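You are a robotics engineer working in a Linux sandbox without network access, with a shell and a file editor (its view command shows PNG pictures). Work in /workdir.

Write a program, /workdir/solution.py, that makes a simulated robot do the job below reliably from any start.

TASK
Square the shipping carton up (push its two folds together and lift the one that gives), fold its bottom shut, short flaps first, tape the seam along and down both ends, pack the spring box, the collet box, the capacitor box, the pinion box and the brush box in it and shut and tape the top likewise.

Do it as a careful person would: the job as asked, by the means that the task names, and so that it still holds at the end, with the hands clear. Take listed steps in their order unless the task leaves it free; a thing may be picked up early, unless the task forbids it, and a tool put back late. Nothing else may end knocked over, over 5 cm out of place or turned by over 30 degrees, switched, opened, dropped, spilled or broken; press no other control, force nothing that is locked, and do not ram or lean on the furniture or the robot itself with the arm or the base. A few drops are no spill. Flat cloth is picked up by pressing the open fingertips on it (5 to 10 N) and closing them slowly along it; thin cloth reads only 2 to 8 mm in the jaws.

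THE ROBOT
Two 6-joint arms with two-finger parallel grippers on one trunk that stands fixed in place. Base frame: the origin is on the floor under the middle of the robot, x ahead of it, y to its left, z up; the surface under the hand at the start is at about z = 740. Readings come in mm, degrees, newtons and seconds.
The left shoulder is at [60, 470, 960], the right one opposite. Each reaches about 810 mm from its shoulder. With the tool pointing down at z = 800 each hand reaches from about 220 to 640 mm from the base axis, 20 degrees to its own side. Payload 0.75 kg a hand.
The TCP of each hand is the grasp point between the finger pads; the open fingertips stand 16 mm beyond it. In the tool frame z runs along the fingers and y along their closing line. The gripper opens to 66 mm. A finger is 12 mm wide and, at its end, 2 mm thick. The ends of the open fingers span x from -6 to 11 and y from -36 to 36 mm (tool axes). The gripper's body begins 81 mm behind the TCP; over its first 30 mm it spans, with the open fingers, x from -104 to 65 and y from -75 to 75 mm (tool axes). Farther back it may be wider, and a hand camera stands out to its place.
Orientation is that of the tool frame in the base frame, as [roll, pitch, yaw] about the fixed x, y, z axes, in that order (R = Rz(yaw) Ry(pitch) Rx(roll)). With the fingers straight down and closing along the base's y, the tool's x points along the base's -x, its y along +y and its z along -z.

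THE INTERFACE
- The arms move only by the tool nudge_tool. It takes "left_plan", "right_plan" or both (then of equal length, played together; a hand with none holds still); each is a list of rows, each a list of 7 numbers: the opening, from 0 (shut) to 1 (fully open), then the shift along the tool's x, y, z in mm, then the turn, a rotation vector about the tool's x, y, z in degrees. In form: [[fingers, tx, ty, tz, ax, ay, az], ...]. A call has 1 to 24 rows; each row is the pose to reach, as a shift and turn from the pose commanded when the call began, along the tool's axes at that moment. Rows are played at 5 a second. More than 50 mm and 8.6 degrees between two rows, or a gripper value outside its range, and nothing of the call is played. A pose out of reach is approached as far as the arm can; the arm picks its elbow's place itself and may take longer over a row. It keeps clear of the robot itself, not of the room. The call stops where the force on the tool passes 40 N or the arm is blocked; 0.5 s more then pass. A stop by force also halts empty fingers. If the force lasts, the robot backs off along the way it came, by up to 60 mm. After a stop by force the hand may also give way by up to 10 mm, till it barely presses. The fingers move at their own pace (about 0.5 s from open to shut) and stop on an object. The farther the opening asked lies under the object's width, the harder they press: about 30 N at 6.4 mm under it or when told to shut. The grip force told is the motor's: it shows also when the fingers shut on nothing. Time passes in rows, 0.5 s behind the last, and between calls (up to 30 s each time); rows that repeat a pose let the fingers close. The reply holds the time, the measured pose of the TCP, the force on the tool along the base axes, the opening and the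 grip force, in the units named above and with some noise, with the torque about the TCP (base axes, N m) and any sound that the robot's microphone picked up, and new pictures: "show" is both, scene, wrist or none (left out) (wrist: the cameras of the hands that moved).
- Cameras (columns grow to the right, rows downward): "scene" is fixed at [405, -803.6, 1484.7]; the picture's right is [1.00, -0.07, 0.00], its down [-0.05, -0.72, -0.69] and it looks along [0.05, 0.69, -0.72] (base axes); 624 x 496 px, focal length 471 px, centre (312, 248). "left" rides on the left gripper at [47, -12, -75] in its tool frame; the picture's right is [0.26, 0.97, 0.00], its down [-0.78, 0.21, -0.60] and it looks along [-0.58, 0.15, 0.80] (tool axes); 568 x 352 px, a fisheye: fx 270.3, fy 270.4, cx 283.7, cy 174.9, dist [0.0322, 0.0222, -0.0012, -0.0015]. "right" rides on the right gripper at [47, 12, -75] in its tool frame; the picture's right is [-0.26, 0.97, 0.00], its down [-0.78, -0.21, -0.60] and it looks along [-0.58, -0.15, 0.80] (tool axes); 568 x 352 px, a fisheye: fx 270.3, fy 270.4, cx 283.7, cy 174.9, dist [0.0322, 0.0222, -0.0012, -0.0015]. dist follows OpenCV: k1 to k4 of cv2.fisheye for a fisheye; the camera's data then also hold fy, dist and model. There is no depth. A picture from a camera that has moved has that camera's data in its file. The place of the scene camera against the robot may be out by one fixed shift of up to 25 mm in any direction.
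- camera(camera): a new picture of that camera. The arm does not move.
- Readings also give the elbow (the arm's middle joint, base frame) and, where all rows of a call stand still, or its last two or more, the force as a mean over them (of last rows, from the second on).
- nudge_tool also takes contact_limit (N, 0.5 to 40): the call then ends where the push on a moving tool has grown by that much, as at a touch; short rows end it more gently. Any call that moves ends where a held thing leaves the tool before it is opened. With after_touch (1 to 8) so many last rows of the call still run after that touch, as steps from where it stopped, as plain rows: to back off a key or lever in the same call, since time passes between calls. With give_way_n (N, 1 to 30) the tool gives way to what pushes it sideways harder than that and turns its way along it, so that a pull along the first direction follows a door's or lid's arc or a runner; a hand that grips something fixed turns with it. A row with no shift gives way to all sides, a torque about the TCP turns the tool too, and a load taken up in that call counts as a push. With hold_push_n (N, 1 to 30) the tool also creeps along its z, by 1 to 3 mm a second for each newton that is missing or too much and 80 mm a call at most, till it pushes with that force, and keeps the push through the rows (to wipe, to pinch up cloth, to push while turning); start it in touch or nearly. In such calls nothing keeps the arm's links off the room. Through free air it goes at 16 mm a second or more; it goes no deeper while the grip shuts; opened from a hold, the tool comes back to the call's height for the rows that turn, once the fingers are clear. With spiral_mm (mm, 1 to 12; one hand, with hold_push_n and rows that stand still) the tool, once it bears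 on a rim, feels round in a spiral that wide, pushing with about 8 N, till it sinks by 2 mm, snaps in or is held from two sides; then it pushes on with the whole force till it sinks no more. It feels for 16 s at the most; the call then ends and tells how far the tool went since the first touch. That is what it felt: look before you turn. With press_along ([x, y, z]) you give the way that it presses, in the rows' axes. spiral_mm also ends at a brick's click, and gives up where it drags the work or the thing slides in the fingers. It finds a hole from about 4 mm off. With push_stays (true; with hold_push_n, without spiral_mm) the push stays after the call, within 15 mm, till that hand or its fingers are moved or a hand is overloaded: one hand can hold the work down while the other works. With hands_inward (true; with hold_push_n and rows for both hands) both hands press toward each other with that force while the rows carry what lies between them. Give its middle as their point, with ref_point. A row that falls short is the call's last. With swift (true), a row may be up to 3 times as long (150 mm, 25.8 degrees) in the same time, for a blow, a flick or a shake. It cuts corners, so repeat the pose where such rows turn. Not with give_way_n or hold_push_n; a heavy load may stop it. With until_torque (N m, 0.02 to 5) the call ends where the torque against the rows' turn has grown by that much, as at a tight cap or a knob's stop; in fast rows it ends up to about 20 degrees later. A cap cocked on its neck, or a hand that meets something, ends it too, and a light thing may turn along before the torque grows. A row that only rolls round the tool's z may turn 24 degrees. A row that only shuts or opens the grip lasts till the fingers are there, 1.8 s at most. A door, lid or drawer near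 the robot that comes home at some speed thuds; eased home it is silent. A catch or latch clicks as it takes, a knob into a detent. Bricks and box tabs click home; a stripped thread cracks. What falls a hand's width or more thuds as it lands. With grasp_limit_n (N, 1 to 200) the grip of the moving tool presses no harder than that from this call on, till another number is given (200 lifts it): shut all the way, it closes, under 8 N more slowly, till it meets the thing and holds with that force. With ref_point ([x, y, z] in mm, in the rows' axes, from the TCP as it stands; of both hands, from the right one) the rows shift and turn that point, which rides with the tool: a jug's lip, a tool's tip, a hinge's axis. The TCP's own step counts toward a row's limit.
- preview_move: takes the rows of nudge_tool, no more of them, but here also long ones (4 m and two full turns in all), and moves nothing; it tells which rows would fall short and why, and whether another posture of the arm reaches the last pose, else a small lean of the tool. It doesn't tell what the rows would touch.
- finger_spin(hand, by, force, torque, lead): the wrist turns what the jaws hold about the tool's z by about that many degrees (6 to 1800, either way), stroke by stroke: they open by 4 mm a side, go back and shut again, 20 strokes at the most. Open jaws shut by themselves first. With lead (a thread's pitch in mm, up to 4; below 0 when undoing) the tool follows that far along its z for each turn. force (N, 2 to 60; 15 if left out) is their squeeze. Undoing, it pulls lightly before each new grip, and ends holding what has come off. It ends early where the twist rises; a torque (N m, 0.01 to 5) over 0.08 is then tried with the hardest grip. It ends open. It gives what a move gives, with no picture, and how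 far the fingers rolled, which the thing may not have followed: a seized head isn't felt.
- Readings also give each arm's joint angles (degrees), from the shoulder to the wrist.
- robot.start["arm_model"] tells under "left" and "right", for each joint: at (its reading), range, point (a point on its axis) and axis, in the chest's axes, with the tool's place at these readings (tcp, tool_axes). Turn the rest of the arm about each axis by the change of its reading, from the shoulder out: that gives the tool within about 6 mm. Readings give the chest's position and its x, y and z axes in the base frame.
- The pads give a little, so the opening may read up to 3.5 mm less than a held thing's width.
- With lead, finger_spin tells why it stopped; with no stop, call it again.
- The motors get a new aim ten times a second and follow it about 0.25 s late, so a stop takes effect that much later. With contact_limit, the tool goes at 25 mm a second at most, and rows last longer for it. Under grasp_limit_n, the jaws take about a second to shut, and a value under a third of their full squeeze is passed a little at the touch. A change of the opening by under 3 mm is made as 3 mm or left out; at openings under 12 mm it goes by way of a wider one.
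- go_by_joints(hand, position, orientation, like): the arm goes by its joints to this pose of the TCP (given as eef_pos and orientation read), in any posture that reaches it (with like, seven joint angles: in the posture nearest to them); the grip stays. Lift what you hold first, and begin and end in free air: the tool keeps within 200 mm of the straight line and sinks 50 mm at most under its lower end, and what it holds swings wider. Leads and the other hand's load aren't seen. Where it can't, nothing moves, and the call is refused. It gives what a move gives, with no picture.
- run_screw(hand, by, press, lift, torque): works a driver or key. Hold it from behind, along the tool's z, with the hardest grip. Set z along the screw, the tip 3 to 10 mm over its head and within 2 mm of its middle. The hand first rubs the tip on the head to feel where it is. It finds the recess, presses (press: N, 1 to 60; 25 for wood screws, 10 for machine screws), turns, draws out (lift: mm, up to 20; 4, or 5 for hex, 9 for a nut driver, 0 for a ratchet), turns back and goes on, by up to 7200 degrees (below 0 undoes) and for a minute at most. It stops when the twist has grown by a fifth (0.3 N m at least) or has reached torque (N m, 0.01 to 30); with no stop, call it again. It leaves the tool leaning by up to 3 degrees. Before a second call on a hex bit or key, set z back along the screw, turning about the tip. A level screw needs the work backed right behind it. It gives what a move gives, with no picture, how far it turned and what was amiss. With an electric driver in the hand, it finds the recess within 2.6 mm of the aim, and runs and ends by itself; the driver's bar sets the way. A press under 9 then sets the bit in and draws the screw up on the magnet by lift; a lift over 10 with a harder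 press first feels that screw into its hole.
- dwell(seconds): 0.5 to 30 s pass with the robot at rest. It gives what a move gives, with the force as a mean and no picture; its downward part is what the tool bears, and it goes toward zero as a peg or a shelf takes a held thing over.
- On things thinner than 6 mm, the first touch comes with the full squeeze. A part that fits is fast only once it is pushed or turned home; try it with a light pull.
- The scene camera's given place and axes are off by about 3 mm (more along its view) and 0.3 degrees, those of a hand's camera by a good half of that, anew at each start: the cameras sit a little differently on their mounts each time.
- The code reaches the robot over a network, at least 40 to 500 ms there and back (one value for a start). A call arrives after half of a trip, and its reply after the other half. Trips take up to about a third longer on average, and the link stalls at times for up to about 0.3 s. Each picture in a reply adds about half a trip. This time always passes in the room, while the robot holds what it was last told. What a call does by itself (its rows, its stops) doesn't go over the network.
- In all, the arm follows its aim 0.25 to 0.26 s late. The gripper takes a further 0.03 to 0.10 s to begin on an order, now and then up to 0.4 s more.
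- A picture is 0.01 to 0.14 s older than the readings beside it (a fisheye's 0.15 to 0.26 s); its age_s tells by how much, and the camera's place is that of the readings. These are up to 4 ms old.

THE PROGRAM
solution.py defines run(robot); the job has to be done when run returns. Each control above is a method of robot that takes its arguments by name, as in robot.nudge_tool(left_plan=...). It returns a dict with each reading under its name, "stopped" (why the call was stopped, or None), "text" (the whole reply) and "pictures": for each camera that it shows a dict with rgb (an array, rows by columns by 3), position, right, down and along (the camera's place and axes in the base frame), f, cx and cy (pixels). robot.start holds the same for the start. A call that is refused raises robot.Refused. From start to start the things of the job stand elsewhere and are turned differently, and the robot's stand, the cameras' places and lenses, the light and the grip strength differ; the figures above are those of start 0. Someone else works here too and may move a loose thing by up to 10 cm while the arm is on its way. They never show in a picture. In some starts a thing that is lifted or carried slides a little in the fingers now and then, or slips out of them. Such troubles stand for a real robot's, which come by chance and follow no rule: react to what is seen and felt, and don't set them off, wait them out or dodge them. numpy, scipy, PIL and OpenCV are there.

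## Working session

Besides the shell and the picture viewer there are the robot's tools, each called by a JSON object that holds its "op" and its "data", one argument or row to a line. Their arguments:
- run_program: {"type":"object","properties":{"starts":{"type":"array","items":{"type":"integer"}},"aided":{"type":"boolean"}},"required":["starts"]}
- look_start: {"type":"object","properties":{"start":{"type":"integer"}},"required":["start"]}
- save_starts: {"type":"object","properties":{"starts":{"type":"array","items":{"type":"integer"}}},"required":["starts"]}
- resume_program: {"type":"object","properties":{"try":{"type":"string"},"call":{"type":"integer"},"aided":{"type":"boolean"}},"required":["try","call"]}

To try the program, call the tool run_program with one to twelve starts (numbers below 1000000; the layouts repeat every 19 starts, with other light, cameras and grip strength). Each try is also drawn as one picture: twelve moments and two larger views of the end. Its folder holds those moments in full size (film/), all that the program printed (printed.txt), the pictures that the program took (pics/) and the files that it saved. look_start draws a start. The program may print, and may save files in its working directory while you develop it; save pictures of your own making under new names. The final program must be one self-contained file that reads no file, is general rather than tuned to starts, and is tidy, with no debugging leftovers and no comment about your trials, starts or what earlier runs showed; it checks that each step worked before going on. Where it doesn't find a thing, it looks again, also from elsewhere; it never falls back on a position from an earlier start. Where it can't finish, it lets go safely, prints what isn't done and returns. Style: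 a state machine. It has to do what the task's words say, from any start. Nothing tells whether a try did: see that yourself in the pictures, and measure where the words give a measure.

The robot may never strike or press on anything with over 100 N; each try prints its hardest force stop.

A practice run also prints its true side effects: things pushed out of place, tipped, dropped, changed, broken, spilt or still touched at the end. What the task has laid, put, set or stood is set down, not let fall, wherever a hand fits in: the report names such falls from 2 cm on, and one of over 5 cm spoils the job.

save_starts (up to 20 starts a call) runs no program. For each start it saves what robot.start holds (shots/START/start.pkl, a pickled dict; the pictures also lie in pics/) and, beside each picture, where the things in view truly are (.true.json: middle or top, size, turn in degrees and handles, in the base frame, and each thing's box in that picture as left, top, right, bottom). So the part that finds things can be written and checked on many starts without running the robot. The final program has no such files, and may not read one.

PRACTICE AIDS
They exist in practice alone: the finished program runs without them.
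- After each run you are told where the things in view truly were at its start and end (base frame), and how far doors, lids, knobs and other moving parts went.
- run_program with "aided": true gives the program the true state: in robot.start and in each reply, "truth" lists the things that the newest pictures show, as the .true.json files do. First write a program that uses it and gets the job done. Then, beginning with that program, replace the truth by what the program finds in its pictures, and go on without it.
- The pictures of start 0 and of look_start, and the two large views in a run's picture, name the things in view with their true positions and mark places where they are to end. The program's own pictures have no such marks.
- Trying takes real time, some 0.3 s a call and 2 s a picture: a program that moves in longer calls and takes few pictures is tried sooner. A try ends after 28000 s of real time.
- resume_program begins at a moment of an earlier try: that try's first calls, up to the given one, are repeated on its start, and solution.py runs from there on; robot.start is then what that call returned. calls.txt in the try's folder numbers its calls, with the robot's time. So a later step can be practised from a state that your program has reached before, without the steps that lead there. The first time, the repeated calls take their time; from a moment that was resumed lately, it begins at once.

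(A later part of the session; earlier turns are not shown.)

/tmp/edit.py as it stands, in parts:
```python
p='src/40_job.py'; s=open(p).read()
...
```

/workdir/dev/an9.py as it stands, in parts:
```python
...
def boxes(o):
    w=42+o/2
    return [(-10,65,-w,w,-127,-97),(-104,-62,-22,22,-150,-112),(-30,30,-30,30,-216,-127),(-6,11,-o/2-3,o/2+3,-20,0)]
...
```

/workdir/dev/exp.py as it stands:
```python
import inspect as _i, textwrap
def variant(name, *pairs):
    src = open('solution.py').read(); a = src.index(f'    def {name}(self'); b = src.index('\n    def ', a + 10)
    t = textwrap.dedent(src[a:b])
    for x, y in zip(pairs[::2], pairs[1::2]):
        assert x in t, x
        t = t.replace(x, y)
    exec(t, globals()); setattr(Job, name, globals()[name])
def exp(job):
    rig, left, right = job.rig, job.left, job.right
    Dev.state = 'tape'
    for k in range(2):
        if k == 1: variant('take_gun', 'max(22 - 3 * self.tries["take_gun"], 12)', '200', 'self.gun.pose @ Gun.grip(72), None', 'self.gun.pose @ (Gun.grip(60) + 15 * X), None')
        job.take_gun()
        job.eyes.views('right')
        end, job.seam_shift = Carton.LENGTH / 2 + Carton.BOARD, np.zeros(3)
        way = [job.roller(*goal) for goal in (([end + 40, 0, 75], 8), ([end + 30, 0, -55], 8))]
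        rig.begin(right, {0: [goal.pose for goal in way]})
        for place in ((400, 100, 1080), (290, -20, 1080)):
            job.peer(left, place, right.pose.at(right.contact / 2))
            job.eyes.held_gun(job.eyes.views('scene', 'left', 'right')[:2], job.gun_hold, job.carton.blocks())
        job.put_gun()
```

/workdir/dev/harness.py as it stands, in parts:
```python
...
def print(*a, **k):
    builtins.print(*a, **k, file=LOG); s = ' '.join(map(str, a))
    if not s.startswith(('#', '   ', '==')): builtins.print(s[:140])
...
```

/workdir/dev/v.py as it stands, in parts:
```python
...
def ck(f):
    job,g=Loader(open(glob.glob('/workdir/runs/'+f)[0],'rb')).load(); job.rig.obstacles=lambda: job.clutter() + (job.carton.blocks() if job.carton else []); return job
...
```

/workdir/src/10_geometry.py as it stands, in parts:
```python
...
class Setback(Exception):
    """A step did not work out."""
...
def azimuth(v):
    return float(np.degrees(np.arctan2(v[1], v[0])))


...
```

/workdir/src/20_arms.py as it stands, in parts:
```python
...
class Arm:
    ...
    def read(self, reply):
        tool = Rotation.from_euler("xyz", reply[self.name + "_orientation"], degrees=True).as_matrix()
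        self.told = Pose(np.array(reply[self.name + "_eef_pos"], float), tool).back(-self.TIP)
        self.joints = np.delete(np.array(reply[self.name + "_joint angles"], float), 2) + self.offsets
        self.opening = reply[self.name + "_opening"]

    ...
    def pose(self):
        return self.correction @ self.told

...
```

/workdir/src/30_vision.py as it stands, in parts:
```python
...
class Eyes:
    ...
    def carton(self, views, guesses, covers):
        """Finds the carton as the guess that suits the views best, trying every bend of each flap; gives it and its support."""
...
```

```bash
cd /workdir; sed -n 1,530p src/40_job.py
```

```text
# ---------------------------------------------------------------- the job

def pinch(flap, along, height, lean, facing):
    """The hand that takes a flap by its faces, leaning in the flap's plane."""
    return flap @ Pose(np.array([along, 0, height]), axes(-Z * cos(lean) - X * sin(lean), facing * X))


def leaning(place, toward, lean, front=-Z):
    """The hand whose wrist leans from the vertical toward a level direction, with its camera toward `front`."""
    return Pose(place, axes(-Z * cos(lean) - toward * sin(lean), front))


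def peering(place, target, roll=0.0):
    """The hand whose camera looks at a target from a place."""
    sight = unit(np.subtract(target, place))
    attitude = axes(sight, -sight * [1, 1, 0]) @ turn(Z, roll) @ turn(Y, 22)
    return Pose(place + attitude @ [-47, 0, 91], attitude)


def finger_room(hand, opening, blocks):
    """How far a hand's fingers keep from blocks."""
    fingers = hand.at([[x * (6 + 0.4 * back), y * (opening / 2 + 3 + 0.3 * back), -back]
                       for x in (-1, 0, 1) for y in (-1, 1) for back in (0, 15, 30, 60)])
    return min(gap(block, fingers).min() for block in blocks)


def astray(thing, other, distance, angle):
    return norm(thing.pose.p - other.pose.p) > distance or thing.pose.angle_to(other.pose) > angle


class Job:
    """The state machine. A state does one step; `decide` names the next from what has been seen and felt since."""

    WORK, WORK_YAW = np.array([445.0, -160.0]), -45.0
    PARKED = np.array([-25, -45, 120, 0, 85, 0.0])
    TRIES = {"clear": 14, "pack": 12, "seek": 8, "place": 7, "slide": 7}

    def __init__(self, robot):
        self.rig = Rig(robot)
        self.left, self.right = self.rig.arms
        self.sides = {self.left: -1, self.right: 1}
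        self.eyes = Eyes(self.rig)
        self.rig.obstacles = lambda: self.clutter() + (self.carton.blocks() if self.carton else [])
        self.carton, self.guesses, self.places = None, [], []
        self.gun = self.gun_home = self.gun_hold = None
        self.boxes, self.packed, self.load, self.held = {}, set(), [], None
        self.taped, self.fresh_tape, self.seam_shift = 0, False, np.zeros(3)
        self.tries, self.repeats = Counter(), 0

    def run(self):
        while state := self.decide():
            name = state.__name__
            self.tries[name] += 1
            if self.tries[name] > self.TRIES.get(name, 5):
                return self.give_up(name)
            if state != self.inspect:
                self.repeats = max(self.tries[name] - 2, 0)
            self.note(state)
            try:
                state()
            except (Setback, ValueError, self.rig.robot.Refused) as setback:
                print(f"{name}: {setback}")
                self.tries["reach"] += isinstance(setback, Unreachable)
                self.retreat()
        self.retreat()
        print("The carton is packed, shut and taped.")

    def decide(self):
        if self.carton is None:
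            return self.survey
        if self.held:
            return self.put_back
        if self.gun_hold is not None:
            return self.tape if not self.guesses and self.next_step() == self.tape else self.put_gun
        if self.guesses:
            return self.inspect
        if self.gun is None or self.missing():
            return self.seek
        step = self.next_step()
        return self.take_gun if step == self.tape or self.gun_misplaced() else step

    def next_step(self):
        """What the carton needs next."""
        carton = self.carton
        short, long = min(carton.bends[0:4:2]), min(carton.bends[1:4:2])
        if self.taped == 2:
            return None
        if carton.lying and carton.shear < 14:
            if self.tries["stuck"] < 4 and any(map(self.in_the_way, self.boxes.items())):
                return self.clear
            return self.slide if carton.shear < 6 and astray(carton, self.at_opening(), 22, 7) else self.open_up
        if self.taped == 1 and not carton.has_bottom:
            return self.swing if astray(carton, self.at_turning(), 25, 10) else self.turn_over
        if self.fresh_tape and not carton.lying:
            return self.check_tape
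        leeway = np.array((25, 10) if long > 40 else (35, 14)) / (1 + self.tries["reach"])
        if carton.lying or astray(carton, self.at_work(), *leeway):
            return self.place
        if carton.shear < 81:
            return self.square_up
        if long > 40:
            return self.tape
        if self.taped and self.boxes:
            return self.splay if max(carton.bends[1:4:2]) > -35 else self.pack
        if short > 80 or max(carton.bends[1:4:2]) > 25:
            return self.fold_long
        return self.crease_short if short < 18 else self.fold_short

    def retreat(self):
        """Stops pushing, lets go of the carton and takes the free hands away; notes a load that is gone."""
        rig = self.rig
        laden = [arm for arm in rig.arms if len(arm.cargo)]
        low = [arm for arm in rig.arms if arm.pose.p[2] < TABLE + 230 and arm not in laden]
        if low:
            with suppress(Setback, rig.robot.Refused):
                rig.move({arm: arm.pose for arm in low})
                rig.jaws({arm: (arm.opening + 14) / 66 for arm in low})
                rig.move({arm: [arm.pose.back(30), arm.pose.back(30) + 110 * Z] for arm in low}, step=15)
        for arm in laden:
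            with suppress(Setback, rig.robot.Refused):
                rig.move({arm: arm.pose + np.clip(TABLE + 330 - arm.pose.p[2], 0, 110) * Z}, step=15)
            if arm.opening < 12:
                if self.gun_hold is not None:
                    self.gun = None
                    self.hold_gun(None)
                self.held, arm.cargo = None, np.zeros((0, 4))
        for arm in [arm for arm in rig.arms[::-1] if not len(arm.cargo)]:
            with suppress(Setback, rig.robot.Refused):
                self.park(arm)

    def give_up(self, name):
        for step in [self.put_back] * bool(self.held) + [self.put_gun] * (self.gun_hold is not None) + [self.retreat]:
            with suppress(Setback, self.rig.robot.Refused):
                step()
        undone = ["the bottom is not shut and taped"] * (self.taped < 1)
        undone += [f"the {box} box is not packed" for box in BOXES if box not in self.packed]
        undone += ["the top is not shut and taped"] * (self.taped < 2) or ["the tape gun is not back in its place"]
        print(f"Giving up at '{name}':", "; ".join(undone) + ".")

    def clutter(self, but=None):
        """The loose things on the table and in the carton."""
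        blocks = [box.blocks()[0] for name, box in self.boxes.items() if name != but]
        blocks += [Block(self.carton.pose @ block.pose, block.half) for block in self.load]
        return blocks + (self.gun.bulk() if self.gun and self.gun_hold is None and but != "gun" else [])

    def missing(self):
        return [name for name in BOXES if name not in self.boxes and name not in self.packed]

    def within(self, place):
        """Whether a place lies in the open carton."""
        room = Block(self.carton.pose, np.array([Carton.LENGTH, Carton.WIDTH, Carton.HEIGHT]) / 2)
        return self.carton.has_bottom and not self.carton.lying and gap(room, place) < 0

    def covers(self):
        """What may hide the carton: the loose things, and the tape gun in the hand."""
        return self.clutter() + ([] if self.gun_hold is None else Gun(self.right.pose @ self.gun_hold.inverse()).bulk())

    def park(self, *arms):
        for arm in arms:
            self.rig.travel(arm, self.PARKED, grip=1.0)

    def at_work(self, yaw=WORK_YAW):
        """The carton standing at the work place."""
        height = Carton.ON_BOTTOM if self.carton.has_bottom else Carton.ON_FLAPS
        return self.carton.moved(upright([*self.WORK, TABLE + height], yaw))

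    def at_opening(self):
        """The flat carton at the nearest place where both hands reach its folds, clear of the tape gun."""
        flat = self.carton
        place = np.clip(flat.pose.p, [435, -185, 0], [455, -110, 1000])
        pose = Pose(place, flat.pose.R).turned(Z, np.clip(flat.yaw, -97, -85) - flat.yaw)
        while pose.p[1] < -70 and min(gap(block, pose.at([275, 0, 0])) for block in self.gun.bulk()) < 55:
            pose = pose + 5 * Y
        return flat.moved(pose)

    def at_turning(self):
        return self.carton.moved(self.at_work(-70).pose + 20 * Y)

    # ---- looking

    # Places for the hands' cameras: to see the carton; to search the table (with aim and roll); to calibrate (with roll).
    LOOKOUTS = {"left": [(380, 260, 1100), (400, 150, 1120), (450, 260, 1100), (300, 100, 1150)],
                "right": [(190, -270, 1130), (200, -150, 1150), (150, -400, 1150), (400, -450, 1120)]}
    TOUR = {"left": [((250, 50, 1200), (500, 0), -90), ((350, 350, 1150), (450, 50), -90),
                     ((400, 125, 1200), (350, 0), 180), ((450, 125, 1150), (500, 300), -90)],
            "right": [((300, -375, 1150), (600, -400), 90), ((330, -250, 1150), (445, -160), 0),
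                      ((400, -600, 1200), (650, -450), 90), ((400, -600, 1200), (400, -550), 0)]}
    CALIBRATION = [(400, 150, 1120, 0), (300, 100, 1000, 50), (300, 100, 1000, -50), (430, 60, 1050, 110), (430, 60, 1050, -110)]

    def peer(self, arm, place, target, roll=0.0):
        self.rig.begin(arm, {0: [arm.within_reach(peering(np.array(place, float), target, roll))]}, 1.0)

    def survey(self):
        """Finds the flat carton, and the errors of cameras and arms from how the hands see it."""
        rig, eyes, again = self.rig, self.eyes, self.tries["survey"] - 1
        for arm in rig.arms:
            rig.travel(arm, self.PARKED + [-20 * (again % 3), 0, -15 * (again % 2), 0, 0, 0], grip=1.0)
        scene, = eyes.views("scene")
        eyes.balance([scene], ())
        flat = Carton(upright([460, -220, TABLE + 6.6], -80) @ Pose(np.zeros(3), turn(X, 90)), 2.0, (0.0,) * 8)
        carton, share = eyes.locate([scene], "carton", flat, radius=240, turns=range(-48, 49, 8))
        if share < eyes.FAINT:
            raise Setback("the flat carton is not in sight")
        eyes.balance([scene], carton.blocks())
        shots = {arm: [] for arm in rig.arms}
        for arm, side in self.sides.items():
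            for x, y, z, roll in self.CALIBRATION:
                self.peer(arm, (x, -125 - side * (y + 125), z + 15 * again), carton.pose.p + 50 * Y * (side < 0), roll)
                shots[arm].append((arm.joints, eyes.views(arm.name)[0]))
            self.park(arm)
        if astray(eyes.locate(eyes.views("scene"), "carton", carton)[0], carton, 6, 2):
            raise Setback("the carton has moved")
        self.carton = eyes.calibrate(scene, carton, shots)

    def seek(self):
        """Looks for the tape gun and the boxes whose places are not known, each time from elsewhere."""
        self.park(*self.rig.arms)
        views = self.eyes.views("scene")
        look = self.tries["seek"] - 1 + self.tries["stuck"] + sum(self.tries["lost", name] // 2 for name in self.missing())
        for arm in self.rig.arms:
            place, target, roll = self.TOUR[arm.name][look % 4]
            self.peer(arm, place, (*target, TABLE), roll)
        views += self.eyes.views("left", "right")
        if self.gun is None:
            gun, share = self.eyes.find(views, "gun", [Gun(upright([0, 0, TABLE + Gun.ON_SIDE], 0))], self.rig.obstacles())
            if share < self.eyes.FAINT:
                raise Setback("the tape gun is not in sight")
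            self.gun = gun
        for name in self.missing():
            box, share = self.eyes.find(views, name, Box.shapes(name), self.rig.obstacles())
            if share >= (self.eyes.FAINT if self.tries["seek"] > 1 else self.eyes.PLAIN) and not self.within(box.pose.p):
                self.boxes[name] = box
            elif self.within(self.carton.pose.p):
                self.look_inside(name)
        if self.missing():
            raise Setback("a box is not in sight")
        if len(self.places) < 100:
            self.places = self.eyes.free_places(views, self.rig.obstacles())
        del self.tries["seek"]

    def look_inside(self, name):
        """Looks for a box in the carton. One that has fallen in is to be packed anew, if a grip fits it."""
        self.park(self.left)
        views, middle = [], self.carton.pose
        for place, target in (([15, -75, 260], [0, 30, -20]), ([-15, 15, 250], [0, -20, -20])):
            self.peer(self.right, middle.at(place), middle.at(target))
            views += self.eyes.views("right")
        box, share = self.eyes.find(views, name, Box.shapes(name, TABLE + 6) + Box.shapes(name, TABLE + 36), self.rig.obstacles())
        found = share >= self.eyes.FAINT and self.within(box.pose.p)
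        self.tries["inside", name] += found
        if found and self.tries["inside", name] < 4 and self.best_grip(self.right, name, box)[0] > 0:
            self.boxes[name] = box
        elif found or self.tries["seek"] > 4 and any(map(self.within, spots(views, name, TABLE + 35))):
            self.packed.add(name)

    def inspect(self):
        """Looks at the carton from lookouts that leave the scene camera's sight free; from others if a step is repeated."""
        corners = np.array([self.carton.corner(*signs) for signs in itertools.product((1, -1), repeat=2)])
        sight = np.linspace(corners, self.eyes.scene_place, 20).reshape(-1, 3)
        for arm in self.rig.arms:
            def hiding(place):
                balls = arm.balls(arm.posture(arm.within_reach(peering(np.array(place, float), self.carton.pose.p))))
                return (np.linalg.norm(sight[:, None] - balls[:, :3], axis=2) < balls[:, 3] + 15).any(1).sum()

            places = sorted(self.LOOKOUTS[arm.name], key=hiding)
            self.peer(arm, places[(self.tries["inspect"] - 1 + self.repeats) % len(places)], self.carton.pose.p)
        carton, share = self.eyes.carton(self.eyes.views("scene", "left", "right"), self.guesses, self.clutter())
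        if share < self.eyes.FAINT:
            raise Setback("the carton is not in sight")
        self.carton, self.guesses = carton, []
        del self.tries["inspect"]

    def confirm(self, *arms):
        """Looks whether the carton is still in its place, just before the hands touch it."""
        views = self.eyes.views("scene", *[arm.name for arm in arms])
        carton, share = self.eyes.locate(views, "carton", self.carton, self.covers())
        if share >= self.eyes.FAINT and not astray(carton, self.carton, 14, 6):
            return
        self.tries["doubt"] += share < self.eyes.PLAIN
        if share >= self.eyes.PLAIN or self.tries["doubt"] < 4:
            self.expect(carton)
            self.done()
            raise Setback("the carton is not as it was")

    def expect(self, *outcomes):
        """Notes how the carton may be after the step that begins now, the intended way first."""
        self.guesses = [*outcomes, self.carton]

    def done(self):
        """Takes the carton to be as intended till it is looked at."""
        self.carton = self.guesses[0]

    def feel_flap(self, *arms):
        if not all(0.8 < arm.opening < 10 for arm in arms):
            raise Setback("the fingers have missed the flap")

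    # ---- the boxes

    # In the order of packing: along, across, the hand's lean and heading. The tall boxes keep out of the short flaps' way.
    SLOTS = {"spring": (-69, -32, 19, 180), "collet": (-30, 35, -11, 270), "capacitor": (31, 36, -11, 270),
             "pinion": (0, -45, 10, 270), "brush": (70, -32, 19, 0)}

    # Where boxes are put out of the way, and where the left hand sets them down for the right one.
    ASIDE, RELAY = np.array([420.0, 260.0]), WORK + [-75, 215]

    def around(self, name):
        """What a box and the hand that takes it may run into."""
        return self.clutter(but=name) + self.carton.blocks()

    def box_grips(self, name, box, packing):
        """The grips that fit a box, the plainer ones first; to pack it, the hand has to lean clear of the short flaps."""
        quarters = [q for q in (0, 2, 1, 3) if box.size[1 - q % 2] <= (box.size[1] if packing else 56)]
        if packing:
            return [(quarter, self.SLOTS[name][2]) for quarter in quarters]
        grips = [*itertools.product(quarters, (0, 12, -12, 24, -24, 35, -35), (0, 12, -12), [0]),
                 *itertools.product(quarters, (0, 12, -12), [0], (8, -8, 16, -16))]
        return sorted(grips, key=lambda grip: np.abs(grip[1:]) @ [1, 2, 4] + 3 * box.size[1 - grip[0] % 2])

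    def span(self, box, grip):
        """How far the jaws open for a box."""
        return min(box.size[1 - grip[0] % 2] + (14 if self.within(box.pose.p) else 24), 66)

    def rate_grip(self, arm, box, grip, blocks):
        """How easily a hand takes a box that lies so among blocks, or sets it down there."""
        hand = box.pose @ box.grip(*grip)
        reach = 3 + 0.7 * arm.slack(hand)
        if reach < 0:
            return reach
        room = 3 * finger_room(hand, self.span(box, grip), blocks)
        return room if room < 0 else min(reach, room, arm.ease([hand + 70 * Z, hand], blocks), 12)

    def best_grip(self, arm, name, box, packing=False, blocks=None):
        best, blocks = (-np.inf, None), blocks or self.around(name)
        for grip in self.box_grips(name, box, packing):
            best = max(best, (self.rate_grip(arm, box, grip, blocks), grip), key=lambda pair: pair[0])
            if best[0] >= 12:
                break
        return best

    def spot(self, arm, name, guess):
        """Finds a box on the table with the camera of the hand above it, and notes its place."""
        self.boxes.pop(name, None)
        views, covers = self.eyes.views(arm.name), self.rig.obstacles()
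        found = self.eyes.locate(views, name, guess, covers, 42)
        if found[1] < self.eyes.PLAIN:
            shapes = Box.shapes(name, guess.pose.p[2] - guess.size[2] / 2)
            found = max(found, self.eyes.find(views, name, shapes, covers), key=lambda result: result[1])
        if found[1] < self.eyes.FAINT + 0.1 - 0.07 * self.tries["lost", name]:
            self.tries["lost", name] += 1
            raise Setback(f"the {name} box is not where it was")
        self.boxes[name] = found[0]
        return found[0]

    def claim(self, arm, name):
        """Looks whether a box still lies as it did, just before the hand touches it; from then on its place is not known."""
        known = self.boxes[name]
        box = self.spot(arm, name, known)
        if astray(box, known, 25, 20) or any(box.size != known.size):
            raise Setback(f"the {name} box is not as it was")
        return self.boxes.pop(name)

    def pick(self, arm, name, grip):
        """Takes up a box; gives the hand's pose in the box's frame."""
        rig, known = self.rig, self.boxes[name]
        hand, width = known.pose @ known.grip(*grip), known.size[1 - grip[0] % 2]
        rig.begin(arm, {0: [hand.back(85), hand + 28 * Z, hand]}, self.span(known, grip) / 66)
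        box = self.claim(arm, name)
        hand, hold = box.pose @ box.grip(*grip), box.grip(*grip[:2])
        rig.move({arm: hand + 28 * Z})
        rig.settle([arm])
        rig.move({arm: hand}, step=10)
        rig.jaws({arm: 0.0})
        self.note(("picked", name, grip))
        if abs(arm.opening + 1.5 - width) > 5:
            raise Setback(f"the fingers have missed the {name} box")
        self.held, arm.cargo = (arm, name, box, hold), np.array([[*hold.inverse().p, 42]])
        rig.move({arm: hand + (180 if self.within(box.pose.p) else 80) * Z}, step=15)
        return hold

    def set_down(self, hand, height):
        """Lowers the held box till it stands, lets go and rises by a height."""
        rig, arm = self.rig, self.held[0]
        rig.move({arm: hand + 22 * Z}, step=18)
        rig.settle([arm])
        if arm.opening < 12:
            raise Setback("the box has slipped out")
        rig.move({arm: Goal(hand, push=-2 * Z)}, step=6)
        self.note(("down", self.held[1]))
        rig.jaws({arm: (arm.opening + 11) / 66}, 3)
        self.held, arm.cargo = None, np.zeros((0, 4))
        rig.move({arm: hand + height * Z}, step=18)

    def put_back(self, place=None):
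        """Sets the held box on the table, by default where it was taken from."""
        arm, name, box, hold = self.held
        box = place or box
        self.rig.begin(arm, {0: [box.pose @ hold + 80 * Z, box.pose @ hold]})
        self.set_down(box.pose @ hold, 45)
        self.rig.move({arm: (box.pose @ hold).back(85)})
        self.spot(arm, name, box)
        self.park(arm)

    def places_for(self, name, centre, radius, wish):
        """The free places for a box within a circle, the nearest to a wished one first."""
        box, blocks = self.boxes[name], self.around(name)
        places = [np.r_[place[:2], box.pose.p[2]] for place in self.places if norm(place[:2] - centre) < radius]
        places = [place for place in places if min(gap(block, place) for block in blocks) > norm(box.size[:2]) / 2 + 12]
        return sorted(places, key=lambda place: norm(place[:2] - wish))

    def shift_box(self, name, wish, radius, wanted):
        """Moves a box, by whichever arm can, to the free place nearest to a wished one where it is wanted."""
        box, blocks, places = self.boxes[name], self.around(name), self.places_for(name, wish, radius, wish)
        for arm in self.rig.arms:
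            rating, grip = self.best_grip(arm, name, box)
            for place, yaw in itertools.product(places if rating > 0 else [], range(0, 360, 20)):
                moved = box.moved(upright(place, yaw))
                if self.rate_grip(arm, moved, grip[:2], blocks) > 6 and wanted(moved):
                    self.park(self.rig.arms[arm is self.left])
                    self.pick(arm, name, grip)
                    self.put_back(moved)
                    return True
        return False

    def drag_box(self, name, path, force):
        """Presses the shut fingertips on a box's top and takes them along a path, if an arm can."""
        rig, known, blocks = self.rig, self.boxes[name], self.around(name)
        for lean, swing, arm, facing in itertools.product((5, 20, 35, 50), (0, 40, -40, 80, -80), rig.arms, (1, -1)):
            toward = turn(Z, swing) @ unit((arm.shoulder - path[0]) * [1, 1, 0])
            way = [leaning(place, toward, lean, facing * Z) for place in path]
            way = [way[0].back(85), way[0].back(25), *way, way[-1].back(85)]
            if all(arm.slack(hand) > 0 and finger_room(hand, 0, blocks) > 2 for hand in way) and arm.ease(way, blocks) > 3:
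                self.park(rig.arms[arm is self.left])
                rig.begin(arm, {0: way}, 0.5)
                shift = self.claim(arm, name).pose.p - known.pose.p
                rig.move({arm: Goal(way[1] + shift, 0.0)})
                rig.settle([arm])
                rig.move({arm: [Goal(hand + shift, push=-force * Z) for hand in way[2:-1]] + [way[-1] + shift]}, step=6)
                self.note(("dragged", name, lean, swing))
                return True
        return False

    def rake(self, names, wish):
        """Drags a box that no grip fits toward a wished place; else has the boxes and the free places looked for anew."""
        for name, box in [(name, self.boxes[name]) for name in names]:
            if all(self.best_grip(arm, name, box)[0] <= 0 for arm in self.rig.arms):
                top, blocks = box.pose.p + box.size[2] / 2 * Z, self.around(name)
                for shift in np.reshape(self.places_for(name, box.pose.p[:2], 100, wish), (-1, 3)) - box.pose.p:
                    stages = np.linspace(box.footprint(), box.footprint() + shift, 12)
                    gaps = np.min([gap(block, stages) for block in blocks], axis=(0, 2))
                    if norm(shift) > 40 and gaps.min() > min(gaps[0] - 1, 4) and self.drag_box(name, [top, top + shift], 6):
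                        return
        self.boxes, self.places = {name: box for name, box in self.boxes.items() if name not in names}, []
        self.tries["stuck"] += 1
        raise Setback("a box cannot be moved")


    def in_the_way(self, item, margin=0):
        """Whether a box lies where the carton or a hand needs room, or could not be fetched later."""
        (name, box), flat = item, self.at_opening()
        opened = Carton(upright([*self.WORK, TABLE + Carton.ON_BOTTOM], self.WORK_YAW), 90.0, (0, -55, 0, -55) + (90,) * 4)
        zones = [Block(upright([*self.WORK, TABLE], -55), np.array([185.0, 125, 60])),
                 Block(upright(flat.corner(-1, -1), flat.yaw), np.array([85.0, 45, 60])),
                 Block(upright(flat.pose.at([0, 0, 50]), flat.yaw), np.array([195.0, 190, 60])),
                 Block(upright(self.carton.pose.p, self.carton.yaw), np.array([195.0, 135, 60]))]
        return min(gap(zone, box.footprint()).min() for zone in zones) < margin or \
            self.best_grip(self.left, name, box, blocks=opened.blocks())[0] < 1 + margin / 5

    def clear(self):
        """Moves a box that is in the way to the left."""
        boxes = sorted(filter(self.in_the_way, self.boxes.items()), key=lambda item: -item[1].pose.p[1])
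        for margin, (name, _) in itertools.product((28, 10), boxes):
            if self.shift_box(name, self.ASIDE, 330, lambda box: not self.in_the_way((name, box), margin)):
                return
        self.rake([name for name, _ in boxes], self.ASIDE)

    def pack(self):
        """Packs the next box with the right hand, or has it moved to where that hand can take it."""
        for name in [name for name in self.SLOTS if name in self.boxes]:
            if self.boxes[name].size[2] > BOXES[name][2] and self.tries["topple", name] < 3 and self.topple(name):
                return
            rating, grip = self.best_grip(self.right, name, self.boxes[name], True)
            if rating > 3:
                return self.stow(name, grip)
            if self.shift_box(name, self.RELAY, 90, lambda box: self.best_grip(self.right, name, box, True)[0] > 9):
                return
        self.rake(list(self.boxes), self.RELAY)

    def topple(self, name):
        """Tips a box over that has landed on its side or end, where there is room; so tall, it would stop the short flaps."""
        box, blocks = self.boxes[name], self.around(name)
        (length, thickness, height), (along, across, _) = box.size, box.pose.R.T
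        onward = across * np.sign(across @ (self.carton.pose.p - box.pose.p))
        pivot, top = box.pose.p + (thickness * onward - height * Z) / 2, box.pose.p + (height * Z + thickness / 2 * onward) / 2
        swept = np.linspace(top, pivot + height * onward + thickness * Z, 6)
        if min(gap(block, swept + side * length / 2 * along).min() for block in blocks for side in (-1, 1)) < 4:
            return False
        arc = [pivot + turn(np.cross(Z, onward), angle) @ (top - pivot) for angle in (0, 20, 40, 60)]
        tipped = self.drag_box(name, arc, 3)
        self.tries["topple", name] += tipped
        return tipped

    def stow(self, name, grip):
        """Sets a box in its slot. The hand tilts and comes down from the middle, to keep clear of the walls."""
        rig, arm, (along, across, _, facing) = self.rig, self.right, self.SLOTS[name]
        floor = -Carton.ON_BOTTOM + Carton.BOARD * (1 + (abs(along) > 0))
        inward = turn(Y, -7 * np.sign(along)) if facing % 180 else turn(X, 7 * np.sign(across))
        box = self.boxes[name].moved(upright([along, across, floor + self.boxes[name].size[2] / 2], facing - 90 * grip[0]))
        slot = Pose(box.pose.p + 3 * Z, inward @ box.pose.R)
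        self.park(self.left)
        hand = self.carton.pose @ slot @ self.pick(arm, name, grip)
        above = hand + self.carton.pose.R @ [-0.1 * along, -0.25 * across, 180]
        rig.begin(arm, {0: [above, hand]})
        self.confirm(arm)
        self.expect()
        rig.settle([arm])
        self.set_down(hand, 180)
        if any(map(self.within, spots(self.eyes.views(arm.name), name, TABLE + 35))):
            self.packed.add(name)
            self.load += box.blocks()
            del self.tries["pack"]

    # ---- the carton

    def slide(self):
        """Drags the flat carton under the fingertips to where it is opened; from afar, first with the right hand alone."""
        rig, carton, target, arms = self.rig, self.carton, self.at_opening(), self.rig.arms
        if norm(carton.pose.at([-130, 0, 30]) - self.left.shoulder) > 715:
            target, arms = carton.moved(Pose(target.pose.p + 12 * Y, carton.pose.R)), [self.right]
```

```bash
cd /workdir; python - <<'E'
s=open('src/40_job.py').read()
s=s.replace('''        raise Setback("a box cannot be moved")


    def in_the_way''','''        raise Setback("a box cannot be moved")

    def in_the_way''')
open('src/40_job.py','w').write(s)
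E
awk 'length>130{print FILENAME": "FNR": "length}' src/*.py; cat dev/v.py | head -80; ls runs/123_start2037 | head -40; ls runs/123_start2042 | grep ck_
```

```text
"""offline vision helpers"""
import sys,glob,pickle,json,time
exec(compile(''.join(open(f).read() for f in sorted(glob.glob('/workdir/src/*.py'))),'src','exec'))
np.set_printoptions(suppress=True, precision=1, linewidth=200)
def truth(s):
    T={}
    for c in('scene','left','right'):
        for t in json.load(open(f'/workdir/shots/{s}/pics/000_{c}.true.json'))['things']: T[t['name']]=t
    return T
def overlay(view,rgb,things,s=2,covers=()):
    im=cv2.resize(np.ascontiguousarray(rgb[:,:,::-1]),None,fx=s,fy=s,interpolation=cv2.INTER_CUBIC)
    m=cv2.resize(view.clear,None,fx=s,fy=s,interpolation=cv2.INTER_NEAREST)<0.5
    im[m]=im[m]*0.8+np.array([35,0,20])
    for kind,thing in things:
        e=edges_in(view,kind,thing.blocks(),covers)
        ok=contrasts(view,kind,e,2).max(1)>0.3
        for p,o,k in zip(e.pixel,e.outline,ok):
            cv2.circle(im,(((p+0.5)*s-0.5)*16).astype(int),18,((0,255,0) if o else (255,160,0)) if k else ((0,0,255) if o else (255,0,255)),-1,cv2.LINE_AA,4)
    return im
I=upright(np.zeros(3),0)
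def sheet(ims,cols,name='/tmp/m.png',scale=1.0):
    h,w=max(i.shape[0] for i in ims),max(i.shape[1] for i in ims)
    ims=[cv2.copyMakeBorder(i,0,h-i.shape[0],0,w-i.shape[1],cv2.BORDER_CONSTANT) for i in ims]
    while len(ims)%cols: ims.append(ims[0]*0)
    o=np.vstack([np.hstack(ims[i:i+cols]) for i in range(0,len(ims),cols)])
    cv2.imwrite(name,cv2.resize(o,None,fx=scale,fy=scale,interpolation=cv2.INTER_AREA))
class Plain(namedtuple('Plain','pose half')):
    def blocks(s): return [Block(s.pose,s.half)]
def flat_truth(T):
    t=T['shipping carton']; R=axes(-turn(Z,t['yaw'])@Y,heading(t['yaw']))
    return Carton(Pose(np.array(t['centre'])+R@[75,4.6,0],R),2.0,(0.0,)*8)
h=open('/workdir/dev/harness.py').read(); exec(h[h.index('def true_carton'):h.index('class Dev')])
def unplain(v):
    if isinstance(v,tuple) and v and isinstance(v[0],str): return globals()[v[0]](*[unplain(u) for u in v[1:]])
    if isinstance(v,dict): return {k:unplain(u) for k,u in v.items()}
    return [unplain(u) for u in v] if isinstance(v,list) else v
class Rec: pass
def load(f):
    r=Rec(); r.__dict__=pickle.load(open(f,'rb')); r.n=int(f[-8:-4]); r.name=f.split('/')[-2]+':%d'%r.n
    for k in('carton','guesses','boxes','gun','gun_hold','scene'): setattr(r,k,unplain(getattr(r,k)))
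    r.arms=[Arm(n,r.last) for n in('left','right')]
    for a,c in zip(r.arms,r.calib): a.calibrate(*c)
    r.E=Eyes.__new__(Eyes); r.E.arms={a.name:a for a in r.arms}; r.views=[]
    for n,p in r.pics.items():
        p['rgb']=cv2.imdecode(np.frombuffer(p['rgb'],np.uint8),1)[:,:,::-1]
        v=View(n,p,r.scene if n=='scene' else r.E.arms[n].correction,r.arms); v.table=r.table[n]; v.rgb=p['rgb']; r.views.append(v)
    r.covers=[b.blocks()[0] for b in r.boxes.values()]+(r.gun.bulk() if r.gun and r.gun_hold is None else [])
    def true(e=None):
        c=true_carton(r.truth,e or (r.guesses or [r.carton])[0]); return c.moved(c.pose+r.gauge)
    r.true=true
    return r
def recs(run,caller=None,state=None):
    for f in sorted(glob.glob(f'/workdir/runs/{run}*/rec_*.pkl')):
        d=pickle.load(open(f,'rb'))
        if (caller is None or d.get('caller') in caller.split(',')) and (state is None or d.get('state') in state.split(',')): yield load(f)
def rec(run,n): return load(glob.glob(f'/workdir/runs/{run}*/rec_{n:04d}.pkl')[0])
class Loader(pickle.Unpickler):
    def find_class(s, m, n): return globals()[n] if n in globals() and not m.startswith(('numpy', 'scipy', 'builtins', 'collections')) else super().find_class(m, n)
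def ck(f):
    job,g=Loader(open(glob.glob('/workdir/runs/'+f)[0],'rb')).load(); job.rig.obstacles=lambda: job.clutter() + (job.carton.blocks() if job.carton else []); return job
def why(arm,poses,blocks=()):
    way=poses[:1]
    for pose in poses[1:]:
        count = int(max(way[-1].angle_to(pose) / 12, norm(pose.p - way[-1].p) / 50)) + 1
        way += [way[-1].toward(pose, (i + 1) / count) for i in range(count)]
    e=arm.ease(poses,blocks); Q=[]
    for p in way:
        q=arm.posture(arm.within_reach(p)); Q.append(q)
    Q=np.array(Q)
    return f"ease {e:.0f} slack {min(arm.slack(p) for p in way):.0f} room {arm.room(way,[arm.BENCH,arm.TABLE_TOP,*blocks]):.0f} margin {min(arm.margin(q) for q in Q):.0f} lo {Q.min(0).round()} hi {Q.max(0).round()}"
calls.txt
ck_0000_survey.pkl
ck_0036_seek.pkl
ck_0047_seek.pkl
ck_0055_clear.pkl
ck_0075_clear.pkl
ck_0094_clear.pkl
ck_0112_slide.pkl
ck_0121_inspect.pkl
ck_0126_clear.pkl
ck_0142_seek.pkl
ck_0150_clear.pkl
ck_0153_seek.pkl
ck_0161_clear.pkl
ck_0164_seek.pkl
ck_0172_clear.pkl
ck_0175_seek.pkl
ck_0184_clear.pkl
ck_0188_seek.pkl
ck_0196_open_up.pkl
ck_0212_inspect.pkl
ck_0218_place.pkl
ck_0230_inspect.pkl
ck_0236_square_up.pkl
ck_0255_inspect.pkl
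ck_0261_crease_short.pkl
ck_0272_inspect.pkl
ck_0277_crease_short.pkl
ck_0289_inspect.pkl
ck_0294_fold_short.pkl
ck_0305_inspect.pkl
ck_0311_fold_long.pkl
ck_0329_inspect.pkl
ck_0334_take_gun.pkl
ck_0343_tape.pkl
ck_0403_put_gun.pkl
ck_0415_inspect.pkl
ck_0421_check_tape.pkl
ck_0426_swing.pkl
ck_0436_inspect.pkl
ck_0000_survey.pkl
ck_0037_seek.pkl
ck_0045_clear.pkl
ck_0065_clear.pkl
ck_0084_slide.pkl
ck_0095_inspect.pkl
ck_0100_clear.pkl
ck_0118_open_up.pkl
ck_0136_inspect.pkl
ck_0141_place.pkl
ck_0154_inspect.pkl
ck_0160_crease_short.pkl
ck_0171_inspect.pkl
ck_0176_crease_short.pkl
ck_0187_inspect.pkl
ck_0192_fold_short.pkl
ck_0203_inspect.pkl
ck_0209_fold_long.pkl
ck_0227_inspect.pkl
ck_0233_take_gun.pkl
ck_0242_tape.pkl
ck_0301_put_gun.pkl
ck_0313_inspect.pkl
ck_0319_check_tape.pkl
ck_0324_swing.pkl
ck_0334_inspect.pkl
ck_0340_turn_over.pkl
ck_0358_inspect.pkl
ck_0365_place.pkl
ck_0376_inspect.pkl
ck_0382_splay.pkl
ck_0399_inspect.pkl
ck_0405_pack.pkl
ck_0425_pack.pkl
ck_0448_inspect.pkl
ck_0453_pack.pkl
ck_0470_pack.pkl
ck_0487_seek.pkl
ck_0495_pack.pkl
ck_0517_inspect.pkl
ck_0523_pack.pkl
ck_0541_pack.pkl
ck_0561_seek.pkl
ck_0583_seek.pkl
ck_0591_pack.pkl
ck_0602_seek.pkl
ck_0624_seek.pkl
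ck_0632_pack.pkl
ck_0643_pack.pkl
ck_0650_seek.pkl
ck_0659_pack.pkl
ck_0679_pack.pkl
ck_0703_inspect.pkl
ck_0709_pack.pkl
ck_0727_pack.pkl
ck_0749_inspect.pkl
ck_0755_pack.pkl
ck_0758_seek.pkl
ck_0766_pack.pkl
ck_0769_seek.pkl
ck_0777_pack.pkl
ck_0780_seek.pkl
ck_0802_seek.pkl
ck_0810_pack.pkl
ck_0813_seek.pkl
ck_0821_pack.pkl
ck_0824_seek.pkl
ck_0832_pack.pkl
ck_0835_seek.pkl
ck_0843_pack.pkl
ck_0846_seek.pkl
ck_0868_seek.pkl
ck_0876_pack.pkl
ck_0879_seek.pkl
ck_0887_pack.pkl
ck_0890_seek.pkl
ck_0898_pack.pkl
ck_0901_seek.pkl
ck_0909_pack.pkl
ck_0912_seek.pkl
ck_0934_seek.pkl
ck_0942_pack.pkl
ck_0945_seek.pkl
```

```bash
cd /workdir; cat dev/build.py; cat dev/harness.py
```

```text
"""build.py [final] | build.py dev [key=value ...]   keys: resume=RUN:STATE[#n] stop=STATE truth=0/1"""
import sys,glob,pickle,os
src=''.join(open(f).read() for f in sorted(glob.glob('/workdir/src/*.py')))
a=sys.argv[1:]
if a and a[0]=='dev':
    cfg=dict(x.split('=',1) for x in a[1:])
    if 'resume' in cfg:
        run,name=cfg['resume'].split(':'); run=glob.glob(f'/workdir/runs/{run}*')[0]
        fs=sorted(glob.glob(f'{run}/ck_*_{name}.pkl')) or sorted(glob.glob(f'{run}/ck_{name}_*.pkl'))
        cfg['resume']=fs[int(cfg.get('nth',0))]; print('try',run[9:],'call',int(os.path.basename(cfg['resume']).split('_')[1]))
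    src+='\n\nCFG = '+repr(cfg)+'\n'+open('/workdir/dev/harness.py').read()
    if cfg.get('at','').startswith('exp'): src+='\n'+open('/workdir/dev/exp.py').read()
else:
    import re
    src=re.sub(r'^ *self\.note\(.*\n','',src,flags=re.M).replace('\n    def note(self, what):\n        pass\n','')
    assert 'note(' not in src and 'CFG' not in src
open('/workdir/solution.py','w').write(src)
compile(src,'solution.py','exec')
import pickle, sys, time
np.set_printoptions(suppress=True, precision=1, linewidth=200)
import builtins
LOG = open('log.txt', 'w', buffering=1)
def print(*a, **k):
    builtins.print(*a, **k, file=LOG); s = ' '.join(map(str, a))
    if not s.startswith(('#', '   ', '==')): builtins.print(s[:140])
class Counted:
    def __init__(s, robot, n=0): s._r, s.n, s.start, s.Refused, s.last, s.heard = robot, n, robot.start, robot.Refused, robot.start, []
    def __getattr__(s, name):
        if name.startswith('__'): raise AttributeError(name)
        def f(**kw):
            s.n += 1
            rep = getattr(s._r, name)(**kw)
            if 'left_eef_pos' in rep: s.last = rep
            for l in rep['text'].split('\n'):
                if 'heard' in l: s.heard.append(l.replace('heard: ', ''))
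                if 'out of reach' in l or 'would meet' in l: print('!!', s.n, l[:160])
            if rep.get('stopped'): print('!! STOP', s.n, rep['stopped'][:160])
            return rep
        return f
def true_carton(T, expected):
    g = lambda n: T.get('shipping carton' + n)
    def fit(shear):
        c = Carton(Pose(np.zeros(3), np.eye(3)), shear, (0.0,) * 8); A, B = [], []
        for i, n in enumerate([' right', ' back', ' left', ' front']):
            w = g(n + ' wall' if i < 3 else '')
            if w: A.append(c.wall(i).p); B.append(w['centre'])
            for j, e in enumerate([' bottom flap', ' top flap']):
                if g(n + e):
                    f = c.flap(i + 4 * j); A += [f.p, f.at([60, 0, 0])]; B += [g(n + e)['pivot'], np.array(g(n + e)['pivot']) + 60 * np.array(g(n + e)['axis'])]
        A, B = np.array(A), np.array(B); R = Rotation.align_vectors(B - B.mean(0), A - A.mean(0))[0].as_matrix(); p = B.mean(0) - R @ A.mean(0)
        return np.abs(A @ R.T + p - B).mean(), R, p
    if sum('carton' in n and 'inside' not in n for n in T) < 2: raise KeyError
    lw = g(' left wall') or g(' right wall')
    shear = lw['now'] if lw else optimize.minimize_scalar(lambda a: fit(a)[0], bounds=(1, 140)).x
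    err, R, p = fit(shear)
    if err > 2: print('TRUTH FIT', err)
    names = [' right', ' back', ' left', ' front']; ends = [' bottom flap', ' top flap']
    if R[2, 2] < -0.7 or R[2, 2] < 0.5 and expected and R[:, 2] @ expected.pose.R[:, 2] < -0.5:
        R = R @ turn(X, 180); shear = 180 - shear; names = [' right', ' front', ' left', ' back']; ends = ends[::-1]
    old = expected.bends if expected else (0.0,) * 8
    return Carton(Pose(p, R), shear, tuple(g(n + e)['now'] if g(n + e) else old[4 * j + i] for j, e in enumerate(ends) for i, n in enumerate(names)))
def show(c):
    tilt = np.degrees(np.arccos(np.clip(abs(c.pose.R[2]).max(), 0, 1)))
    return f"C{c.pose.p.round().astype(int)} y{c.yaw:.0f} t{tilt:.0f} w{c.shear:.0f} b" + '/'.join(f'{b:.0f}' for b in c.bends[:4])
class Dev:
    T, gauge, depth, job, state, n0, t0 = {}, np.zeros(3), 0, None, '', 0, time.time()
def truth_of(rep): return {t['name']: t for t in rep.get('truth', [])}
def true_gun(T, guess):
    t = T['red tape gun']; c, h = np.array(t['centre']), np.array(t['handles'][0])
    return Pose(c + Dev.gauge, axes(h - c, guess.R[:, 1]) @ axes(np.array([-94., -17, 0]), Y).T)
def gauged(T, expected):
    c = true_carton(T, expected); return c.moved(c.pose + Dev.gauge)
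def versus(kind, thing, share):
    T = Dev.T
    if thing is None: return f'{kind} none'
    try:
        if kind == 'carton':
            c = gauged(T, thing)
            return f"{share:.2f} d{(thing.pose.p - c.pose.p).round().astype(int)} y{wrap(thing.yaw - c.yaw, 180):.0f} w{thing.shear - c.shear:.0f} b" + '/'.join(f'{a - b:.0f}' for a, b in zip(thing.bends[:4], c.bends)) + '  ' + show(c)
        t = T['red tape gun' if kind == 'gun' else kind + ' box']
        return f"{kind[:3]} {share:.2f} d{(thing.pose.p - t['centre'] - Dev.gauge).round().astype(int)} y{wrap(azimuth(thing.pose.R[:, 0]) - t['yaw'], 360 if kind == 'gun' else 90):.0f}"
    except Exception as e: return f'{kind[:3]} {share:.2f} at {thing.pose.p.round()} ?'
def logged(name, text):
    inner = getattr(Eyes, name)
    def f(s, *a, **k):
        Dev.depth += 1; t = time.process_time()
        try: r = inner(s, *a, **k)
        finally: Dev.depth -= 1
        if not Dev.depth: print(f'   {name}', text(s, a, r), f'{time.process_time() - t:.0f}s' * (time.process_time() - t > 3))
        return r
    setattr(Eyes, name, f)
def log_held(s, a, r):
    hand = s.rig.right.pose; out = f'{r[1]:.2f} hold{r[0].p.round()} s{azimuth([r[0].R[0, 2], -r[0].R[2, 2]]):.0f}'
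    if 'red tape gun' in Dev.T:
        g = hand @ r[0].inverse(); out += f' roller error {g.R.T @ (g.at(Gun.ROLLER) - true_gun(Dev.T, g).at(Gun.ROLLER))}'
    return out
def log_calibrate(s, a, r):
    if 'shipping carton' in Dev.flat: Dev.gauge = r.pose.p - true_carton(Dev.flat, r).pose.p
    return f'gauge {Dev.gauge} ' + ' '.join(f'{x.offsets} {x.base}' for x in s.rig.arms)
logged('carton', lambda s, a, r: versus('carton', *r))
for _n in ('locate', 'find', 'refine'): logged(_n, lambda s, a, r: versus(a[1], *r))
logged('free_places', lambda s, a, r: f'{len(r)} {r.min(0)[:2]} {r.max(0)[:2]}')
logged('held_gun', log_held); logged('calibrate', log_calibrate); logged('tape_is_whole', lambda s, a, r: r)
def plain(v):
    if isinstance(v, (Pose, Carton, Box, Gun)): return (type(v).__name__, *[plain(u) for u in v])
    if isinstance(v, dict): return {k: plain(u) for k, u in v.items()}
    return [plain(u) for u in v] if isinstance(v, list) else v
def views(s, *names):
    out, pics, T = [], {}, {}
    for name in names:
        rep = s.rig.call('camera', camera=name); pics[name] = picture = dict(rep['pictures'][name]); T.update(truth_of(rep))
        view = View(name, picture, s.arms[name].correction if name in s.arms else s.scene_correction, s.rig.arms)
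        view.table = s.table[name]; out.append(view)
    Dev.T = T = {**truth_of(s.rig.robot.last), **T}; job = Dev.job
    if Dev.state == 'survey': Dev.flat = {**getattr(Dev, 'flat', {}), **T}
    if CFG.get('rec', '1') == '1':
        for p in pics.values(): p['rgb'] = cv2.imencode('.png', np.asarray(p['rgb'])[:, :, ::-1])[1].tobytes()
        pickle.dump(dict(state=Dev.state, caller=sys._getframe(1).f_code.co_name, pics=pics, truth=T, gauge=Dev.gauge, table=s.table, scene=plain(s.scene_correction),
                         last={k: v for k, v in s.rig.robot.last.items() if k not in ('pictures', 'truth', 'text')}, calib=[(a.offsets, a.base) for a in s.rig.arms],
                         **{k: plain(getattr(job, k)) for k in ('carton', 'guesses', 'boxes', 'gun', 'gun_hold', 'taped')}), open(f'rec_{s.rig.robot.n:04d}.pkl', 'wb'))
    return out
Eyes.views = views
class Stop(BaseException): pass
def note(job, what):
    rig = job.rig
    if callable(what):
        Dev.state = name = what.__name__; job.tries[name] -= 1; save(job, name); job.tries[name] += 1
        if name != 'inspect': print(f"== #{rig.robot.n} t={rig.robot.last['clock']:.0f} r={time.time() - Dev.t0:.0f} {name}")
        if name == CFG.get('stop') and rig.robot.n > Dev.n0:
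            Dev.stops = getattr(Dev, 'stops', 0) + 1
            if Dev.stops > int(CFG.get('after', 0)): raise Stop
        return
    out = f'#{rig.robot.n} {what} '
    out += ' '.join(f"{a.name[0]}{(a.pose.p - a.target.p).round().astype(int)}o{a.opening:.0f}" for a in rig.arms if np.abs(a.aim - job.PARKED).max() > 1 and a.name[0] in CFG.get('arms', 'lr'))
    T = truth_of(rig.robot.last)
    try: c = gauged(T, job.carton); out += ' ' + show(c) * (show(c) != getattr(Dev, 'shown', '')); Dev.shown = show(c)
    except Exception as e: c = None
    if job.gun_hold is not None and c and 'red tape gun' in T:
        g = c.lid.inverse() @ true_gun(T, job.right.pose @ job.gun_hold.inverse())
        out += f" roller{g.at(Gun.ROLLER).round().astype(int)} lean{azimuth([-g.R[2, 0], g.R[0, 0]]):.0f}"
        h = (c.lid @ g).inverse() @ job.right.pose; out += f" hold{h.p.round().astype(int)} s{azimuth([h.R[0, 2], -h.R[2, 2]]):.0f}"
    if isinstance(what, tuple) and what[1:2] and str(what[1]) + ' box' in T and c and what[0] == 'down':
        t = T[what[1] + ' box']; out += f" box{c.pose.local(t['centre'] + Dev.gauge).round().astype(int)} y{wrap(t['yaw'] - c.yaw, 90):.0f} t{t.get('tilt')}"
    for name in CFG.get('snap', '').split(',') if CFG.get('snap') and Dev.state in CFG.get('snapin', Dev.state) else []:
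        cv2.imwrite(f'snap_{rig.robot.n:04d}_{name}.png', np.asarray(rig.call('camera', camera=name)['pictures'][name]['rgb'])[:, :, ::-1])
    print(out, *[h[:40] for h in rig.robot.heard]); rig.robot.heard.clear()
Job.note = note
_play = Rig.play; PLAYS = open('plays.txt', 'w', buffering=1)
def play(s, tracks, **o):
    _play(s, tracks, **o)
    for a in tracks:
        sent = a.posture(a.sent + a.base) + a.offsets
        PLAYS.write(repr((s.robot.n, Dev.state, a.name, bool(a.synced), a.load is not None, *[np.round(v, 3).tolist() for v in (a.aim, a.drift, a.trim, a.push, a.joints, sent)])) + '\n')
Rig.play = play
Rig.note = lambda s, what: note(Dev.job, what)
def save(job, name):
    rig = job.rig; robot, obs = rig.robot, rig.obstacles; rig.robot = rig.obstacles = None
    pickle.dump((job, Dev.gauge), open(f'ck_{robot.n:04d}_{name}.pkl', 'wb')); rig.robot, rig.obstacles = robot, obs
class Loader(pickle.Unpickler):
    def find_class(s, m, n): return globals()[n] if n in globals() and not m.startswith(('numpy', 'scipy', 'builtins', 'collections')) else super().find_class(m, n)
def run(robot):
    import types
    m = sys.modules.get(Job.__module__)
    if m is None or getattr(m, 'Job', None) is not Job:
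        m = sys.modules[Job.__module__] = types.ModuleType(Job.__module__); m.__dict__.update(globals())
    Dev.t0 = time.time()
    if 'resume' in CFG:
        Dev.n0 = int(CFG['resume'].split('/')[-1].split('_')[1])
        job, Dev.gauge = Loader(open(CFG['resume'], 'rb')).load(); job.rig.robot = Counted(robot, Dev.n0)
        job.rig.obstacles = lambda: job.clutter() + (job.carton.blocks() if job.carton else [])
        fresh = Job(types.SimpleNamespace(start={**robot.start, 'pictures': {'scene': {'position': [0, 0, 0]}}})); job.__dict__ = {**fresh.__dict__, **job.__dict__}; job.eyes.__dict__ = {**fresh.eyes.__dict__, **job.eyes.__dict__}
        job.rig.__dict__ = {**fresh.rig.__dict__, **job.rig.__dict__}
        for a in job.rig.arms: a.__dict__ = {**Arm(a.name, robot.start).__dict__, **a.__dict__}
    else: job = Job(Counted(robot))
    Dev.job = job
    try: globals()[CFG['at']](job) if 'at' in CFG else job.run()
    except Stop: pass
    print('\n' * 0 + f'end r={time.time() - Dev.t0:.0f} cpu={time.process_time():.0f}')
```

```bash
cd /workdir; cat > /tmp/t.py <<'E'
exec(open('/workdir/dev/v.py').read())
import time
for f in ['123_start2037/ck_0126_clear.pkl','123_start2037/ck_0901_pack.pkl','123_start2042/ck_0942_pack.pkl','123_start2042/ck_0755_pack.pkl','123_start2042/ck_0643_pack.pkl']:
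    j=ck(f); print(f, j.carton.pose.p, {k:(b.pose.p.round(),b.size, round(azimuth(b.pose.R[:,0]))) for k,b in j.boxes.items()}, len(j.places), j.tries['stuck'])
    class B(Exception): pass
    def begin(arm,ways,grip=None):
        print('   begin',arm.name,[ (p.p.round(), p.R[:,2].round(2)) for p in ways[0]]); raise B
    j.rig.begin=begin; j.park=lambda *a:None
    t=time.time()
    try: (j.clear if 'clear' in f else j.pack)()
    except B: pass
    except Setback as e: print('   setback',e)
    print('   ',time.time()-t)
E
python /tmp/t.py
```

```text
123_start2037/ck_0126_clear.pkl [ 453.6 -177.5  746.6] {'spring': (array([539.,  98., 753.]), array([60., 40., 26.]), 50), 'brush': (array([330., 175., 752.]), array([56., 36., 24.]), 64), 'collet': (array([420., 240., 755.]), array([70., 42., 30.]), 0), 'capacitor': (array([510., 254., 756.]), array([66., 46., 32.]), -1), 'pinion': (array([418., 167., 758.]), array([50., 50., 36.]), 0)} 1073 0
   begin left [(array([529., 105., 837.]), array([ 0.1, -0.1, -1. ])), (array([539.,  98., 781.]), array([ 0.1, -0.1, -1. ])), (array([539.,  98., 753.]), array([ 0.1, -0.1, -1. ]))]
    0.10265851020812988
123_start2037/ck_0901_pack.pkl [ 447.9 -157.   790.5] {'spring': (array([596.,  60., 753.]), array([60., 40., 26.]), 42)} 907 11
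   begin left [(array([558.,  89., 836.]), array([ 0.5, -0.3, -0.8])), (array([585.,  69., 786.]), array([ 0.5, -0.3, -0.8])), (array([596.,  60., 766.]), array([ 0.5, -0.3, -0.8])), (array([510.,  60., 766.]), array([ 0.5, -0.3, -0.8])), (array([471.,  90., 836.]), array([ 0.5, -0.3, -0.8]))]
    0.07547187805175781
123_start2042/ck_0942_pack.pkl [ 443.7 -171.   790.5] {'capacitor': (array([438., -11., 756.]), array([66., 46., 32.]), 33)} 1015 11
   setback a box cannot be moved
    0.1584157943725586
123_start2042/ck_0755_pack.pkl [ 443.7 -171.   790.5] {'capacitor': (array([438., -11., 756.]), array([66., 46., 32.]), 32)} 1015 0
   setback a box cannot be moved
    0.15744352340698242
123_start2042/ck_0643_pack.pkl [ 443.3 -163.4  790.5] {'brush': (array([405., 151., 752.]), array([56., 36., 24.]), 78), 'pinion': (array([525., 256., 758.]), array([50., 50., 36.]), 0), 'capacitor': (array([396.,  35., 763.]), array([66., 32., 46.]), 33)} 1015 0
   begin left [(array([382.,  51., 866.]), array([ 0.2, -0.3, -0.9])), (array([395.,  35., 809.]), array([ 0.2, -0.3, -0.9])), (array([400.,  28., 786.]), array([ 0.2, -0.3, -0.9])), (array([409.,  15., 786.]), array([ 0.2, -0.3, -0.9])), (array([417.,   2., 780.]), array([ 0.2, -0.3, -0.9])), (array([424.,  -9., 770.]), array([ 0.2, -0.3, -0.9])), (array([407.,  15., 850.]), array([ 0.2, -0.3, -0.9]))]
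    0.035860538482666016
```

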